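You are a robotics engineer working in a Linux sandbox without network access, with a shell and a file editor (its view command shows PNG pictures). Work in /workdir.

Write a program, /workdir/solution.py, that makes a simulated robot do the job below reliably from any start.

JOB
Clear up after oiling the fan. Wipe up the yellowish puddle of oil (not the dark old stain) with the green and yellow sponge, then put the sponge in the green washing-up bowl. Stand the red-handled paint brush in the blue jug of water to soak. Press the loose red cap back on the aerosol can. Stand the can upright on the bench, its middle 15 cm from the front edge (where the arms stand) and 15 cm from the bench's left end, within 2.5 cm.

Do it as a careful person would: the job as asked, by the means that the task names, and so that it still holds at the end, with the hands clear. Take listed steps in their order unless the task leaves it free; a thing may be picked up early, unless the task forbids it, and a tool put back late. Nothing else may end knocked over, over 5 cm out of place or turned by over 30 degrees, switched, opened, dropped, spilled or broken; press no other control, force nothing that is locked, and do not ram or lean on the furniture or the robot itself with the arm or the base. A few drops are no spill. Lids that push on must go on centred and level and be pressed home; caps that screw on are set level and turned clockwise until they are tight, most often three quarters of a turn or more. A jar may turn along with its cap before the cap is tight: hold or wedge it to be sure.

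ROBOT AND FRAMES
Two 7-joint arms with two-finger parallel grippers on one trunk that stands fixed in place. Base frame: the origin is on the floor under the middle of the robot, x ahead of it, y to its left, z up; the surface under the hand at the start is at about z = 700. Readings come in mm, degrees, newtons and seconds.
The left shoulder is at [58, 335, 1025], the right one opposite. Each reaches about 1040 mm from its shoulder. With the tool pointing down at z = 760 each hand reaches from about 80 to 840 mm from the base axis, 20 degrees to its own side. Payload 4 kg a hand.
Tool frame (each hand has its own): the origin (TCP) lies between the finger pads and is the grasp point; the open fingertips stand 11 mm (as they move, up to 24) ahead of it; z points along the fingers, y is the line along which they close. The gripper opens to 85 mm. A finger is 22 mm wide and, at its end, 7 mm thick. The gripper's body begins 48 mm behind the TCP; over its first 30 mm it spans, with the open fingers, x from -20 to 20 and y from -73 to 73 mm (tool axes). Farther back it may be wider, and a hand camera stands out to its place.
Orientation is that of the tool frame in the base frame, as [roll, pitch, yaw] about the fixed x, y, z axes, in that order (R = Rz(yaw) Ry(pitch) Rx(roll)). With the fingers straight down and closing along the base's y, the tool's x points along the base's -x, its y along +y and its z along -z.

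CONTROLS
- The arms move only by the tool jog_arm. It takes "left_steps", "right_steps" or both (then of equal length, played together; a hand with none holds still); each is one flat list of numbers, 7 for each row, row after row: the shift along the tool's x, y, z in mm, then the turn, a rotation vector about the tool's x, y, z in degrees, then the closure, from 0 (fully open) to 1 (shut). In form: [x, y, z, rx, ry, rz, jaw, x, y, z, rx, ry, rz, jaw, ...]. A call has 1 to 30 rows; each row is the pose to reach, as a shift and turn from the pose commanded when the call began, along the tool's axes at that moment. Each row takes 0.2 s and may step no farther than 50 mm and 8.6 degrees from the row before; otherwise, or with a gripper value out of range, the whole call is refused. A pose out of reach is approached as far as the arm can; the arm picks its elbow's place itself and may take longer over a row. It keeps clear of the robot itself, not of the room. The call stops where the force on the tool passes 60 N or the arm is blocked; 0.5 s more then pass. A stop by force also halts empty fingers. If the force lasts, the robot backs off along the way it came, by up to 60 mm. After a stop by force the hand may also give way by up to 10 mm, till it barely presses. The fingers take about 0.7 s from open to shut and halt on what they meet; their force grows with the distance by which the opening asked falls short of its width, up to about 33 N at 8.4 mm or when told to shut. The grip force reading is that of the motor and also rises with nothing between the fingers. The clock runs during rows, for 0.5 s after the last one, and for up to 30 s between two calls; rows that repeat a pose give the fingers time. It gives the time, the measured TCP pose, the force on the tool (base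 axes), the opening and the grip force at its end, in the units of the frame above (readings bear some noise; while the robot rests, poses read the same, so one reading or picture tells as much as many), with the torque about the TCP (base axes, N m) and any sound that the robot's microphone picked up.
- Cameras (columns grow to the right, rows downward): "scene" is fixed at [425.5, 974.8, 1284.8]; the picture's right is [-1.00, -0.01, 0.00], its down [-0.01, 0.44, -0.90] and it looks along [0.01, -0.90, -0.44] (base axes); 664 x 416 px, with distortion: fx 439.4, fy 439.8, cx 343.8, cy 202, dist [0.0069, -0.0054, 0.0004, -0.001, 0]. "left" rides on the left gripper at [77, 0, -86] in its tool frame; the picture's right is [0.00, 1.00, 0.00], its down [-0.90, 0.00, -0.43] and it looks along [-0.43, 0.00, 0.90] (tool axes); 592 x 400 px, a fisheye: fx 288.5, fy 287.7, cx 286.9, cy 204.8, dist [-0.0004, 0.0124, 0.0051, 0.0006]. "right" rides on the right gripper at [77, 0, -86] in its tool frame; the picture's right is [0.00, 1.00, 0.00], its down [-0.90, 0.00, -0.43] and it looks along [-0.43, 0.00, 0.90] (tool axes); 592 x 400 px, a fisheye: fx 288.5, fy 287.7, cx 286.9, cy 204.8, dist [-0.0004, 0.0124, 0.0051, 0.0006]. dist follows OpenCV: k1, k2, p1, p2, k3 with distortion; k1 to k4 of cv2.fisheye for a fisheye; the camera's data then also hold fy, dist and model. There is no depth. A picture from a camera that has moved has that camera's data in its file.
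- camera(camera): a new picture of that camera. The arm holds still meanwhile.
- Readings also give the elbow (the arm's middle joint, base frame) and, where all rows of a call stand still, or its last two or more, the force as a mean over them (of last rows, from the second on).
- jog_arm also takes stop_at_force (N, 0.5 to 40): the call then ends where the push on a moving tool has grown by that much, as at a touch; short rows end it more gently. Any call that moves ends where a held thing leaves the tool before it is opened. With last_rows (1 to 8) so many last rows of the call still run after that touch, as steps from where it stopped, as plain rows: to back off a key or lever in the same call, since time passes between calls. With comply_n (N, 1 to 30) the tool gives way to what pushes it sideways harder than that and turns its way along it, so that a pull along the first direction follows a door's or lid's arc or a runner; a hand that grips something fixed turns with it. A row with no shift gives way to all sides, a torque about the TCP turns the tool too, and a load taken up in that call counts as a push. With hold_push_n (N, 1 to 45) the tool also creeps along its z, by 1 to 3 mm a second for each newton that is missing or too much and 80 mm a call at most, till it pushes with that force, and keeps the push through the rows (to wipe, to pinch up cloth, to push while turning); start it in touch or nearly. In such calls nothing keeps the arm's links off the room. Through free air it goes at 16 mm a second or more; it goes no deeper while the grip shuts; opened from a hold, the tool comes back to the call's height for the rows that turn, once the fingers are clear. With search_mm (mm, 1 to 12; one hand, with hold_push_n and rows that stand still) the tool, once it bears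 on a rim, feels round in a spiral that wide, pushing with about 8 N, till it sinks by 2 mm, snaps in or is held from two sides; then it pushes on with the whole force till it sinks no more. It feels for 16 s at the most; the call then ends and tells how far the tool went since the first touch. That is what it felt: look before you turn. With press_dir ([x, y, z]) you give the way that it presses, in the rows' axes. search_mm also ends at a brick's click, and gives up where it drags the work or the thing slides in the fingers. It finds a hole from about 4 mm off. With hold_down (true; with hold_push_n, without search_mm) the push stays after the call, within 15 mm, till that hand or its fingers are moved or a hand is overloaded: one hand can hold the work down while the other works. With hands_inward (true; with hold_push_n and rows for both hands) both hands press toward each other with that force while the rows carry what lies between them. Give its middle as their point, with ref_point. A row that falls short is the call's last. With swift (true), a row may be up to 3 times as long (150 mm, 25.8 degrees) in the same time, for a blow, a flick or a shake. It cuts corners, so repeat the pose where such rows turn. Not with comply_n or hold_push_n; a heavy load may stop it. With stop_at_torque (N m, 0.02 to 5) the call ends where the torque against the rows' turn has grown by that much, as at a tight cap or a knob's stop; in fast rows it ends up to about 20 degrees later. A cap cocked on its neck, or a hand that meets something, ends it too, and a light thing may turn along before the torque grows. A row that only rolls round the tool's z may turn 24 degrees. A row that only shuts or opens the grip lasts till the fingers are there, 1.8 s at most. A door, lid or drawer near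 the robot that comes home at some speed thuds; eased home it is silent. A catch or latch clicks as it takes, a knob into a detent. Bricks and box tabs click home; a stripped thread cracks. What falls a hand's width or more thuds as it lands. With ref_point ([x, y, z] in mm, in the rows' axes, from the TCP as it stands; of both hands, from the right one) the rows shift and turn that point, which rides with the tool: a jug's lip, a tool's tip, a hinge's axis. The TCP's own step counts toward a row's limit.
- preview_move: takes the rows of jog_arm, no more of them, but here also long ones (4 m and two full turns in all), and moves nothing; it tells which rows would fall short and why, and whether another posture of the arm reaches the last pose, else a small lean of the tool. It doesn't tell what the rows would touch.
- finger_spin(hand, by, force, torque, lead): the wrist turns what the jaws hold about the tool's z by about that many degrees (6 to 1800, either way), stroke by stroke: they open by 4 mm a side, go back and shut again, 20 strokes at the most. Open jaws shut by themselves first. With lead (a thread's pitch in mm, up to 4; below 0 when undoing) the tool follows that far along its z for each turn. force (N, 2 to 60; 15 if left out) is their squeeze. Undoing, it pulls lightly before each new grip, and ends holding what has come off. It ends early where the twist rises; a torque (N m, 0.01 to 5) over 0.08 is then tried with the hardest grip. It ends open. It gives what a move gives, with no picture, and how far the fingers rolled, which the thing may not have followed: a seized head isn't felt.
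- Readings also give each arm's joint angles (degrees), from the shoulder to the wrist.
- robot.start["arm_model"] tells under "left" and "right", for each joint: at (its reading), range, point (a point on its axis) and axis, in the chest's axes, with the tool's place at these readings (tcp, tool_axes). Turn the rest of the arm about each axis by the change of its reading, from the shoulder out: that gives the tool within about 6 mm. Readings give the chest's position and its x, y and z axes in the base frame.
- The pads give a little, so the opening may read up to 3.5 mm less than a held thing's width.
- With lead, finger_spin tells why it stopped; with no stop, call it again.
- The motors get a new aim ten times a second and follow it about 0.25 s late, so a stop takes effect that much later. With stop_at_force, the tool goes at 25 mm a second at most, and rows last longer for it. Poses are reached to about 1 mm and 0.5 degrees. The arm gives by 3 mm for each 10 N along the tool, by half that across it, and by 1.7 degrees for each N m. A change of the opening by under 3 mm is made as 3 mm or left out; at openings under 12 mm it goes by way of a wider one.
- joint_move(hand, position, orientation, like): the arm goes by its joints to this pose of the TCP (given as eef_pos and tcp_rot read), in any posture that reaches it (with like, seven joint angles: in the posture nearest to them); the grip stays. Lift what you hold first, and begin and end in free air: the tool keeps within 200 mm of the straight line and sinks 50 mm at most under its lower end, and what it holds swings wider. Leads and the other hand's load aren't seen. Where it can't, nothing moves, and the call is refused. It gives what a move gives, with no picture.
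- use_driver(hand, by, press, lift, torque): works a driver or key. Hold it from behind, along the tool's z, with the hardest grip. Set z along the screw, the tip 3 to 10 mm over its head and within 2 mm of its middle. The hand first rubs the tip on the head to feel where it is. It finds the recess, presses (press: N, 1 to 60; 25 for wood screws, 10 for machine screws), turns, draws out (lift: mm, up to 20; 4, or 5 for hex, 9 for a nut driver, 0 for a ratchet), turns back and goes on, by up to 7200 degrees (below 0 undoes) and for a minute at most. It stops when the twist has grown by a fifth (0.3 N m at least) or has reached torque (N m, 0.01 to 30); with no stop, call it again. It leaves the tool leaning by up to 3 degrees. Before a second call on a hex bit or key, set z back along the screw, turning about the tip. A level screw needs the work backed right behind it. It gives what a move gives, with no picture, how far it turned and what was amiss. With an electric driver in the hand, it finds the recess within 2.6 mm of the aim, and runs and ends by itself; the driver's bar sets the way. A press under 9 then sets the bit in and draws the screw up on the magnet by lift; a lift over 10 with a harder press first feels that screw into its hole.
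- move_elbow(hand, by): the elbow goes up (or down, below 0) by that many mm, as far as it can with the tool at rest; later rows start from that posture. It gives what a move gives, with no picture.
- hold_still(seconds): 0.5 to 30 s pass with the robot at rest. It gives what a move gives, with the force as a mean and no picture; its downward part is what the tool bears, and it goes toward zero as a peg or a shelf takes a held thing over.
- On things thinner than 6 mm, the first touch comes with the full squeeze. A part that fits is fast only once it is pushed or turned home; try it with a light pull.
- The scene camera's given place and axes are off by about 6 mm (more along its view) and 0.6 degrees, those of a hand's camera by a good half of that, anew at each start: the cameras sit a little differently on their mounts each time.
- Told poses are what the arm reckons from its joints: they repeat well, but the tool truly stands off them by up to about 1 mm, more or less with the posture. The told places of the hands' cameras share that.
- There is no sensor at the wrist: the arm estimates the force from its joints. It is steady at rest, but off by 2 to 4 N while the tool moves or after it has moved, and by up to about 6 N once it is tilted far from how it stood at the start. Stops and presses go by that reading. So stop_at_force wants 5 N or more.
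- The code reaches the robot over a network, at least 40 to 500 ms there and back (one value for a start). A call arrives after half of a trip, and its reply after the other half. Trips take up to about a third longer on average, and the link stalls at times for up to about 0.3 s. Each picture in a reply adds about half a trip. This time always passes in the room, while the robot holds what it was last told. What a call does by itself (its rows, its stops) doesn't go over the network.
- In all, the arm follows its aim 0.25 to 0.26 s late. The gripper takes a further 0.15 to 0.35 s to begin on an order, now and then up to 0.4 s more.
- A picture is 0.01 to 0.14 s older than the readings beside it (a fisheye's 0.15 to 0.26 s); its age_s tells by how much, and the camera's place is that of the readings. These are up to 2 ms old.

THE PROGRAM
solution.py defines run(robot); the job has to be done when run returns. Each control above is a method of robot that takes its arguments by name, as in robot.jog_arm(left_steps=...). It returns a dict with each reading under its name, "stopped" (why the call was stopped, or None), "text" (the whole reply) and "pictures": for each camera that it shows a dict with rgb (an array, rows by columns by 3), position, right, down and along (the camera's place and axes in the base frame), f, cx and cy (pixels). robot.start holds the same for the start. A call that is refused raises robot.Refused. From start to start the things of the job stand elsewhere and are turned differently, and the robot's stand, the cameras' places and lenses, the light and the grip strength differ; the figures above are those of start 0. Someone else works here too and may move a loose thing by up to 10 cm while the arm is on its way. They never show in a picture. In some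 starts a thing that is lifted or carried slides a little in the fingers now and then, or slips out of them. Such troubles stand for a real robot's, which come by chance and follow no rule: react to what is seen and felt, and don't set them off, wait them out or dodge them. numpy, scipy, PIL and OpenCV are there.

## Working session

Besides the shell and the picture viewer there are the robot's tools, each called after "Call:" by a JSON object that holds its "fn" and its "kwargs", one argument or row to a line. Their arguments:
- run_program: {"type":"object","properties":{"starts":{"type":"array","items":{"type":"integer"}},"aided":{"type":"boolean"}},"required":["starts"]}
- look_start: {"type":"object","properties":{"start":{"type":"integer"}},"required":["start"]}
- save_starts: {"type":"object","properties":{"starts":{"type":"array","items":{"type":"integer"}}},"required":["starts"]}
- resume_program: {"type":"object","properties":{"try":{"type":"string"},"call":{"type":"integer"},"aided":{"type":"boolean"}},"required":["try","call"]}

Start 0 reads:
clock: 0.0
left_eef_pos: [407.6, 212.8, 1160.5]
left_tcp_rot: [-180.0, 0.0, 180.0]
left_ft_force: [0.0, 0.0, 0.0]
left_torque: [0.0, 0.0, 0.0]
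left_opening: 85.1
left_grasp_force: 0.0
left_joint angles: [-16.4, 10.9, -44.0, 76.5, 7.6, 95.6, 153.6]
left_elbow: [130.9, 357.9, 1439.1]
right_eef_pos: [407.5, -212.9, 1138.7]
right_tcp_rot: [180.0, 0.0, -180.0]
right_ft_force: [0.0, 0.0, 0.0]
right_torque: [0.0, 0.0, 0.0]
right_opening: 85.1
right_grasp_force: 0.1
right_joint angles: [-31.4, 16.8, -68.1, 80.3, 15.6, 93.1, 145.0]
right_elbow: [154.1, -398.0, 1429.2]
chest position: [-0.0, 0.0, 1024.7]
chest axes: [[1.0, -0.0002, 0.0], [0.0002, 1.0, 0.0], [0.0, 0.0, 1.0]]
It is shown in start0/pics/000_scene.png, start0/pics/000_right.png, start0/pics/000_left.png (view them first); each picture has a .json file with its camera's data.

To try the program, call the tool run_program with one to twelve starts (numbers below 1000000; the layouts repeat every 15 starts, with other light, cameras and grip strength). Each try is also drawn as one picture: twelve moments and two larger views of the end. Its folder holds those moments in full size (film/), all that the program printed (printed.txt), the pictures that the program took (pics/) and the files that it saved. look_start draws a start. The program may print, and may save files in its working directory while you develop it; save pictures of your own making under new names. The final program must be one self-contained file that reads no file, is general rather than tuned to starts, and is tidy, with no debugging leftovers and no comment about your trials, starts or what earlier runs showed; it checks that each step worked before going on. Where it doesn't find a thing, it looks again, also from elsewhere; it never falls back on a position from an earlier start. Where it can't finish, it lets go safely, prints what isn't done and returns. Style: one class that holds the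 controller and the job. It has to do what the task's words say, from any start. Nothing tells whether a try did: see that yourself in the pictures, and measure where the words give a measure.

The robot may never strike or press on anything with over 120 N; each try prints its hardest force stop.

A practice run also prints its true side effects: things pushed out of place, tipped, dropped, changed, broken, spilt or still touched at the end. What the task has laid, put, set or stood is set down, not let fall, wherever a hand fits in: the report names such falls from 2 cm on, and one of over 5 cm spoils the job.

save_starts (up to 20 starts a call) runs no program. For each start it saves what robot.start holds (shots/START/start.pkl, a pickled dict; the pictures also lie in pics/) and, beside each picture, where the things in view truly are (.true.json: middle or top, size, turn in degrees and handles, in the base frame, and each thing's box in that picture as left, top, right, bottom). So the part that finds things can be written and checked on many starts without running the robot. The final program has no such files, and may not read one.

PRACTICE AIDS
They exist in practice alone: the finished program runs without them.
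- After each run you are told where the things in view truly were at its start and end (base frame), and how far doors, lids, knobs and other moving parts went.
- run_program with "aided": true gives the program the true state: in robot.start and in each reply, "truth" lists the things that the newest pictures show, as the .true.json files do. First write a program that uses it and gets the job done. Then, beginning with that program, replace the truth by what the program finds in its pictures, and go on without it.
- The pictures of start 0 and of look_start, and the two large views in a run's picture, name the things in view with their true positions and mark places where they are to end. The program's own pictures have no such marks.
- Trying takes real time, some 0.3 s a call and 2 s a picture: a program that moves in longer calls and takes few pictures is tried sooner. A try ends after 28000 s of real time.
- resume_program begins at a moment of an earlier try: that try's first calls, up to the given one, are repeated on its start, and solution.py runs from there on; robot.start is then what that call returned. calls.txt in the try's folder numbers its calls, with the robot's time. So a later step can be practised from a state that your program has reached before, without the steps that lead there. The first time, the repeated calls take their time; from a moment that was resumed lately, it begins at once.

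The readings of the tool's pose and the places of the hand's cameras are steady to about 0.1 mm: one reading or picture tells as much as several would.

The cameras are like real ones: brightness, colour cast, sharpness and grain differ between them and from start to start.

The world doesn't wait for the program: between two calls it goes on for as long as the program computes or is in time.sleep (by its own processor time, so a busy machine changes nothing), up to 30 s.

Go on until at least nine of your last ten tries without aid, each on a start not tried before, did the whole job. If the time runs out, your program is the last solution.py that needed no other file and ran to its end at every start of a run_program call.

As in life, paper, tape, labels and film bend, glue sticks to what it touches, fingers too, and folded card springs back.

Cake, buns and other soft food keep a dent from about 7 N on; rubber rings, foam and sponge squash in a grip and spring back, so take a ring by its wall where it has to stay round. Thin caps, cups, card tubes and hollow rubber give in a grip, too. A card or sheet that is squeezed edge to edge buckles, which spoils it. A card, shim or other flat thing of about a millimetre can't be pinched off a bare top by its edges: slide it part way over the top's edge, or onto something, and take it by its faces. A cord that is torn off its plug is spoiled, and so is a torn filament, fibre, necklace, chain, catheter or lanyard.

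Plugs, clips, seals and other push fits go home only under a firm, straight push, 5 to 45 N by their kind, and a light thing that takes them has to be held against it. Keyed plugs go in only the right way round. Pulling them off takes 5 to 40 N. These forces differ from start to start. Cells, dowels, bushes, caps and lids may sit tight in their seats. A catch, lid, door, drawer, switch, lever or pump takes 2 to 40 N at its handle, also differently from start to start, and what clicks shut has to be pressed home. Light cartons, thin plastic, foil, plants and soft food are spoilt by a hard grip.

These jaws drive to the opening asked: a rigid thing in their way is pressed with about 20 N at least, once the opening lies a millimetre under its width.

```bash
cd /workdir; ls -laR . | head -50; nproc; free -g; python3 -c "import cv2, numpy, scipy; print(cv2.__version__, numpy.__version__, scipy.__version__)"; python3 --version; pip list 2>/dev/null
```

```text
.:
total 16
drwxr-xr-x  4 agent agent 4096 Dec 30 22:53 .
drwxr-xr-x 22 root  root  4096 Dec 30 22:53 ..
drwxr-xr-x  2 agent agent 4096 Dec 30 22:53 pics
drwxr-xr-x  3 agent agent 4096 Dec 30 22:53 start0

./pics:
total 8
drwxr-xr-x 2 agent agent 4096 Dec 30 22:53 .
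drwxr-xr-x 4 agent agent 4096 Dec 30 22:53 ..

./start0:
total 12
drwxr-xr-x 3 agent agent 4096 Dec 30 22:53 .
drwxr-xr-x 4 agent agent 4096 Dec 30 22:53 ..
drwxr-xr-x 2 agent agent 4096 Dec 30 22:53 pics

./start0/pics:
total 1092
drwxr-xr-x 2 agent agent   4096 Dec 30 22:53 .
drwxr-xr-x 3 agent agent   4096 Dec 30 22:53 ..
-rw-r--r-- 1 agent agent    269 Jan  1  1970 000_left.json
-rw-r--r-- 1 agent agent 358061 Jan  1  1970 000_left.png
-rw-r--r-- 1 agent agent    271 Jan  1  1970 000_right.json
-rw-r--r-- 1 agent agent 350487 Jan  1  1970 000_right.png
-rw-r--r-- 1 agent agent    273 Jan  1  1970 000_scene.json
-rw-r--r-- 1 agent agent 384122 Jan  1  1970 000_scene.png
2
               total        used        free      shared  buff/cache   available
Mem:               3           0           3           0           0           3
Swap:              0           0           0
4.12.0 2.3.5 1.16.1
Python 3.13.15
```

View /workdir/start0/pics/000_scene.png

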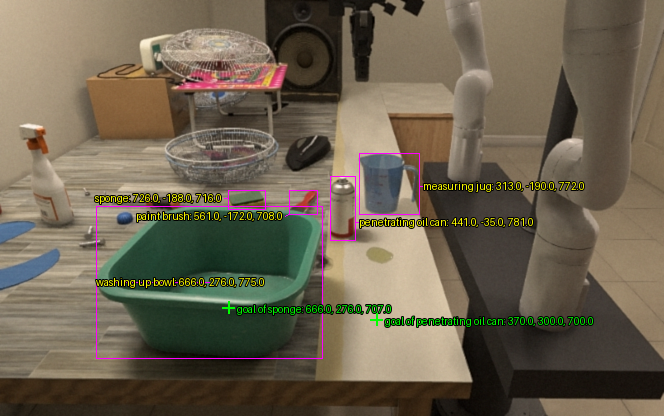

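View /workdir/start0/pics/000_left.png

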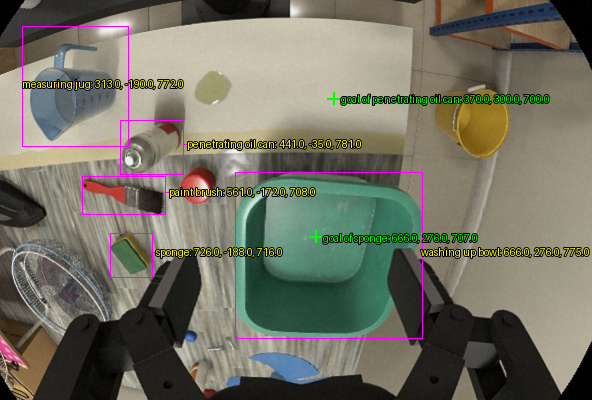

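View /workdir/start0/pics/000_right.png

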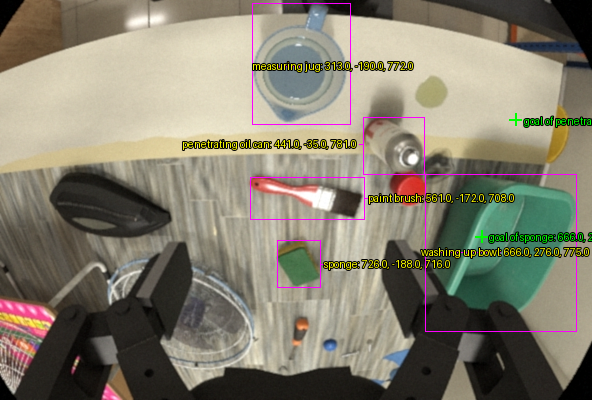

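Call:
{"fn": "save_starts", "kwargs": {
  "starts": [0,1,2,3,4,5,6,7,8,9,10,11,12,13,14]
}}

```text
shots/0: start.pkl, pics/000_scene.true.json, pics/000_right.true.json, pics/000_left.true.json
shots/1: start.pkl, pics/000_scene.true.json, pics/000_right.true.json, pics/000_left.true.json
shots/2: start.pkl, pics/000_scene.true.json, pics/000_right.true.json, pics/000_left.true.json
shots/3: start.pkl, pics/000_scene.true.json, pics/000_right.true.json, pics/000_left.true.json
shots/4: start.pkl, pics/000_scene.true.json, pics/000_right.true.json, pics/000_left.true.json
shots/5: start.pkl, pics/000_scene.true.json, pics/000_right.true.json, pics/000_left.true.json
shots/6: start.pkl, pics/000_scene.true.json, pics/000_right.true.json, pics/000_left.true.json
shots/7: start.pkl, pics/000_scene.true.json, pics/000_right.true.json, pics/000_left.true.json
shots/8: start.pkl, pics/000_scene.true.json, pics/000_right.true.json, pics/000_left.true.json
shots/9: start.pkl, pics/000_scene.true.json, pics/000_right.true.json, pics/000_left.true.json
shots/10: start.pkl, pics/000_scene.true.json, pics/000_right.true.json, pics/000_left.true.json
shots/11: start.pkl, pics/000_scene.true.json, pics/000_right.true.json, pics/000_left.true.json
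shots/12: start.pkl, pics/000_scene.true.json, pics/000_right.true.json, pics/000_left.true.json
shots/13: start.pkl, pics/000_scene.true.json, pics/000_right.true.json, pics/000_left.true.json
shots/14: start.pkl, pics/000_scene.true.json, pics/000_right.true.json, pics/000_left.true.json
```

```bash
cd /workdir; cat start0/pics/*.json; ls -R shots | head -40
```

```text
{"position": [330.5, 214.1, 1246.6], "right": [0.0004, 1.0, -0.0033], "down": [0.9022, 0.001, 0.4312], "along": [0.4312, -0.0031, -0.9022], "f": 288.5, "cx": 286.9, "cy": 204.8, "fy": 287.7, "dist": [-0.0004, 0.0124, 0.0051, 0.0006], "model": "fisheye", "age_s": 0.183}{"position": [330.7, -213.6, 1225.3], "right": [0.0007, 1.0, -0.0032], "down": [0.9022, 0.0008, 0.4312], "along": [0.4312, -0.0032, -0.9022], "f": 288.5, "cx": 286.9, "cy": 204.8, "fy": 287.7, "dist": [-0.0004, 0.0124, 0.0051, 0.0006], "model": "fisheye", "age_s": 0.186}{"position": [425.5, 974.8, 1284.8], "right": [-0.9999, -0.0133, 0.0], "down": [-0.0058, 0.4379, -0.899], "along": [0.0119, -0.8989, -0.438], "f": 439.4, "cx": 343.8, "cy": 202.0, "fy": 439.8, "dist": [0.0069, -0.0054, 0.0004, -0.001, 0], "model": "radial", "age_s": 0.048}shots:
0
1
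10
11
12
13
14
2
3
4
5
6
7
8
9

shots/0:
pics
start.pkl

shots/0/pics:
000_left.json
000_left.png
000_left.true.json
000_right.json
000_right.png
000_right.true.json
000_scene.json
000_scene.png
000_scene.true.json

shots/1:
pics
start.pkl

shots/1/pics:
000_left.json
000_left.png
000_left.true.json
```

```bash
cd /workdir; for c in scene left right; do echo == $c; cat shots/0/pics/000_$c.true.json; echo; done; python3 -c "
import pickle
d=pickle.load(open('shots/0/start.pkl','rb'))
for k,v in d.items():
    if k=='pictures':
        for c,p in v.items(): print(c,{a:(b if a!='rgb' else b.shape) for a,b in p.items()})
    else: print(k,':',v)
"
```

```text
== scene
{"time_s": 0.0, "things": [{"name": "sponge", "centre": [726.0, -188.0, 716.0], "corners": [[779.0, -196.0, 717.0], [754.0, -142.0, 703.0], [673.0, -180.0, 703.0], [698.0, -234.0, 703.0]], "top_z": 732.0, "box": [228, 190, 265, 209]}, {"name": "washing up bowl", "centre": [666.0, 276.0, 775.0], "size": [360.0, 320.0, 150.0], "yaw": -5.0, "tilt": 0, "foot_top_z": [700.0, 850.0], "box": [96, 206, 322, 358]}, {"name": "paint brush", "centre": [561.0, -172.0, 708.0], "size": [220.0, 51.0, 17.0], "yaw": 76.0, "tilt": 0, "foot_top_z": [700.0, 717.0], "handles": [[545.0, -234.0, 708.0]], "box": [289, 190, 317, 214]}, {"name": "measuring jug", "centre": [313.0, -190.0, 772.0], "size": [173.0, 120.0, 145.0], "yaw": 163.0, "tilt": 0, "foot_top_z": [700.0, 845.0], "handles": [[236.0, -167.0, 780.0]], "box": [359, 153, 419, 214]}, {"name": "penetrating oil can", "centre": [441.0, -35.0, 781.0], "size": [66.0, 66.0, 162.0], "yaw": -79.0, "tilt": 0, "foot_top_z": [700.0, 861.0], "box": [330, 176, 355, 240]}, {"name": "clear left end of the bench", "top": [475.0, 180.0, 700.0], "size": [480.0, 420.0], "yaw": -90.0}]}
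== left
{"time_s": 0.0, "things": [{"name": "sponge", "centre": [726.0, -188.0, 716.0], "corners": [[779.0, -196.0, 717.0], [754.0, -142.0, 703.0], [673.0, -180.0, 703.0], [698.0, -234.0, 703.0]], "top_z": 732.0, "box": [110, 233, 152, 277]}, {"name": "washing up bowl", "centre": [666.0, 276.0, 775.0], "size": [360.0, 320.0, 150.0], "yaw": -5.0, "tilt": 0, "foot_top_z": [700.0, 850.0], "box": [235, 172, 422, 338]}, {"name": "paint brush", "centre": [561.0, -172.0, 708.0], "size": [220.0, 51.0, 17.0], "yaw": 76.0, "tilt": 0, "foot_top_z": [700.0, 717.0], "handles": [[545.0, -234.0, 708.0]], "box": [82, 176, 165, 214]}, {"name": "measuring jug", "centre": [313.0, -190.0, 772.0], "size": [173.0, 120.0, 145.0], "yaw": 163.0, "tilt": 0, "foot_top_z": [700.0, 845.0], "handles": [[236.0, -167.0, 780.0]], "box": [22, 26, 128, 146]}, {"name": "penetrating oil can", "centre": [441.0, -35.0, 781.0], "size": [66.0, 66.0, 162.0], "yaw": -79.0, "tilt": 0, "foot_top_z": [700.0, 861.0], "box": [120, 120, 183, 174]}, {"name": "clear left end of the bench", "top": [475.0, 180.0, 700.0], "size": [480.0, 420.0], "yaw": -90.0}]}
== right
{"time_s": 0.0, "things": [{"name": "sponge", "centre": [726.0, -188.0, 716.0], "corners": [[779.0, -196.0, 717.0], [754.0, -142.0, 703.0], [673.0, -180.0, 703.0], [698.0, -234.0, 703.0]], "top_z": 732.0, "box": [277, 240, 320, 287]}, {"name": "washing up bowl", "centre": [666.0, 276.0, 775.0], "size": [360.0, 320.0, 150.0], "yaw": -5.0, "tilt": 0, "foot_top_z": [700.0, 850.0], "box": [425, 174, 576, 331]}, {"name": "paint brush", "centre": [561.0, -172.0, 708.0], "size": [220.0, 51.0, 17.0], "yaw": 76.0, "tilt": 0, "foot_top_z": [700.0, 717.0], "handles": [[545.0, -234.0, 708.0]], "box": [250, 177, 364, 219]}, {"name": "measuring jug", "centre": [313.0, -190.0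, 772.0], "size": [173.0, 120.0, 145.0], "yaw": 163.0, "tilt": 0, "foot_top_z": [700.0, 845.0], "handles": [[236.0, -167.0, 780.0]], "box": [252, 3, 350, 124]}, {"name": "penetrating oil can", "centre": [441.0, -35.0, 781.0], "size": [66.0, 66.0, 162.0], "yaw": -79.0, "tilt": 0, "foot_top_z": [700.0, 861.0], "box": [363, 117, 424, 174]}, {"name": "clear left end of the bench", "top": [475.0, 180.0, 700.0], "size": [480.0, 420.0], "yaw": -90.0}]}
stopped : None
text : clock: 0.0
left_eef_pos: [407.6, 212.8, 1160.5]
left_tcp_rot: [-180.0, 0.0, 180.0]
left_ft_force: [0.0, 0.0, 0.0]
left_torque: [0.0, 0.0, 0.0]
left_opening: 85.1
left_grasp_force: 0.0
left_joint angles: [-16.4, 10.9, -44.0, 76.5, 7.6, 95.6, 153.6]
left_elbow: [130.9, 357.9, 1439.1]
right_eef_pos: [407.5, -212.9, 1138.7]
right_tcp_rot: [180.0, 0.0, -180.0]
right_ft_force: [0.0, 0.0, 0.0]
right_torque: [0.0, 0.0, 0.0]
right_opening: 85.1
right_grasp_force: 0.1
right_joint angles: [-31.4, 16.8, -68.1, 80.3, 15.6, 93.1, 145.0]
right_elbow: [154.1, -398.0, 1429.2]
chest position: [-0.0, 0.0, 1024.7]
chest axes: [[1.0, -0.0002, 0.0], [0.0002, 1.0, 0.0], [0.0, 0.0, 1.0]]
clock : 0.0
left_eef_pos : [407.6, 212.8, 1160.5]
left_tcp_rot : [-180.0, 0.0, 180.0]
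left_ft_force : [0.0, 0.0, 0.0]
left_torque : [0.0, 0.0, 0.0]
left_opening : 85.1
left_grasp_force : 0.0
left_joint angles : [-16.4, 10.9, -44.0, 76.5, 7.6, 95.6, 153.6]
left_elbow : [130.9, 357.9, 1439.1]
right_eef_pos : [407.5, -212.9, 1138.7]
right_tcp_rot : [180.0, 0.0, -180.0]
right_ft_force : [0.0, 0.0, 0.0]
right_torque : [0.0, 0.0, 0.0]
right_opening : 85.1
right_grasp_force : 0.1
right_joint angles : [-31.4, 16.8, -68.1, 80.3, 15.6, 93.1, 145.0]
right_elbow : [154.1, -398.0, 1429.2]
chest position : [-0.0, 0.0, 1024.7]
chest axes : [[1.0, -0.0002, 0.0], [0.0002, 1.0, 0.0], [0.0, 0.0, 1.0]]
scene {'position': array([ 425.5,  974.8, 1284.8]), 'right': array([-0.9999, -0.0133,  0.    ]), 'down': array([-0.0058,  0.4379, -0.899 ]), 'along': array([ 0.0119, -0.8989, -0.438 ]), 'f': 439.4, 'cx': 343.8, 'cy': 202.0, 'fy': 439.8, 'dist': array([ 0.0069, -0.0054,  0.0004, -0.001 ,  0.    ]), 'model': 'radial', 'age_s': 0.048, 'rgb': (416, 664, 3)}
right {'position': array([ 330.7, -213.6, 1225.3]), 'right': array([ 7.0e-04,  1.0e+00, -3.2e-03]), 'down': array([9.022e-01, 8.000e-04, 4.312e-01]), 'along': array([ 0.4312, -0.0032, -0.9022]), 'f': 288.5, 'cx': 286.9, 'cy': 204.8, 'fy': 287.7, 'dist': array([-0.0004,  0.0124,  0.0051,  0.0006]), 'model': 'fisheye', 'age_s': 0.186, 'rgb': (400, 592, 3)}
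left {'position': array([ 330.5,  214.1, 1246.6]), 'right': array([ 4.0e-04,  1.0e+00, -3.3e-03]), 'down': array([0.9022, 0.001 , 0.4312]), 'along': array([ 0.4312, -0.0031, -0.9022]), 'f': 288.5, 'cx': 286.9, 'cy': 204.8, 'fy': 287.7, 'dist': array([-0.0004,  0.0124,  0.0051,  0.0006]), 'model': 'fisheye', 'age_s': 0.183, 'rgb': (400, 592, 3)}
arm_model : {'left': {'at': [-16.35, 10.95, -44.04, 76.48, 7.64, 95.56, 153.58], 'range': [[-175.0, 175.0], [-126.0, 126.0], [-175.0, 175.0], [2.0, 145.0], [-175.0, 175.0], [-117.0, 117.0], [-175.0, 175.0]], 'point': [[60.0, 330.0, -128.4], [58.5, 335.2, 0.0], [95.0, 352.5, 206.6], [130.5, 358.1, 413.9], [313.4, 260.2, 435.0], [407.7, 213.2, 445.2], [407.7, 213.1, 277.8]], 'axis': [[0.0, 0.0, -1.0], [-0.2816, 0.9595, 0.0], [0.1822, 0.0535, 0.9818], [0.4525, 0.882, -0.132], [0.8914, -0.4428, 0.0968], [0.4449, 0.8956, 0.0003], [0.0001, 0.0003, -1.0]], 'slides': [False, False, False, False, False, False, False], 'tcp': [407.7, 213.1, 135.7], 'tool_axes': [[-1.0, 0.0, -0.0001], [0.0, 1.0, 0.0003], [0.0001, 0.0003, -1.0]]}, 'right': {'at': [-31.35, 16.8, -68.1, 80.32, 15.58, 93.12, 144.99], 'range': [[-175.0, 175.0], [-126.0, 126.0], [-175.0, 175.0], [2.0, 145.0], [-175.0, 175.0], [-117.0, 117.0], [-175.0, 175.0]], 'point': [[60.0, -330.0, -128.4], [57.2, -334.6, 0.0], [105.8, -371.7, 201.4], [154.1, -398.3, 404.5], [321.0, -274.0, 417.6], [407.6, -213.2, 423.4], [407.5, -213.0, 256.0]], 'axis': [[0.0, 0.0, 1.0], [0.5203, 0.854, 0.0], [-0.2468, 0.1503, -0.9573], [-0.5645, 0.7807, 0.2681], [-0.818, -0.5727, -0.0548], [-0.5735, 0.8192, 0.0], [-0.0004, -0.0002, 1.0]], 'slides': [False, False, False, False, False, False, False], 'tcp': [407.6, -213.0, 113.9], 'tool_axes': [[-1.0, 0.0003, -0.0004], [0.0003, 1.0, 0.0002], [0.0004, 0.0002, -1.0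]]}}
```

```bash
cd /workdir; mkdir -p dev; cat > dev/mont.py <<'E'
import sys, cv2, numpy as np
def mont(files, out, cols=3, scale=1.0, labels=None):
    ims=[cv2.imread(f) if isinstance(f,str) else f for f in files]
    ims=[cv2.resize(i,None,fx=scale,fy=scale,interpolation=cv2.INTER_CUBIC if scale>1 else cv2.INTER_AREA) for i in ims]
    h=max(i.shape[0] for i in ims); w=max(i.shape[1] for i in ims)
    rows=(len(ims)+cols-1)//cols
    M=np.zeros((rows*h,cols*w,3),np.uint8)
    for k,i in enumerate(ims):
        r,c=divmod(k,cols); M[r*h:r*h+i.shape[0],c*w:c*w+i.shape[1]]=i
        if labels: cv2.putText(M,str(labels[k]),(c*w+5,r*h+18),0,0.6,(255,0,255),2)
    cv2.imwrite(out,M)
if __name__=='__main__':
    out=sys.argv[1]; cols=int(sys.argv[2]); sc=float(sys.argv[3]); fs=sys.argv[4:]
    mont(fs,out,cols,sc,labels=[f.split('/')[-1][:-4] if 'shots' not in f else f.split('/')[1] for f in fs])
E
python3 dev/mont.py dev/m1.png 3 1 shots/{0,1,2,3,4,5,6,7,8}/pics/000_right.png
python3 dev/mont.py dev/m2.png 3 1 shots/{0,1,2,3,4,5,6,7,8}/pics/000_left.png
python3 dev/mont.py dev/m3.png 3 0.9 shots/{0,1,2,3,4,5,6,7,8}/pics/000_scene.png
```

```text
(no output)
```

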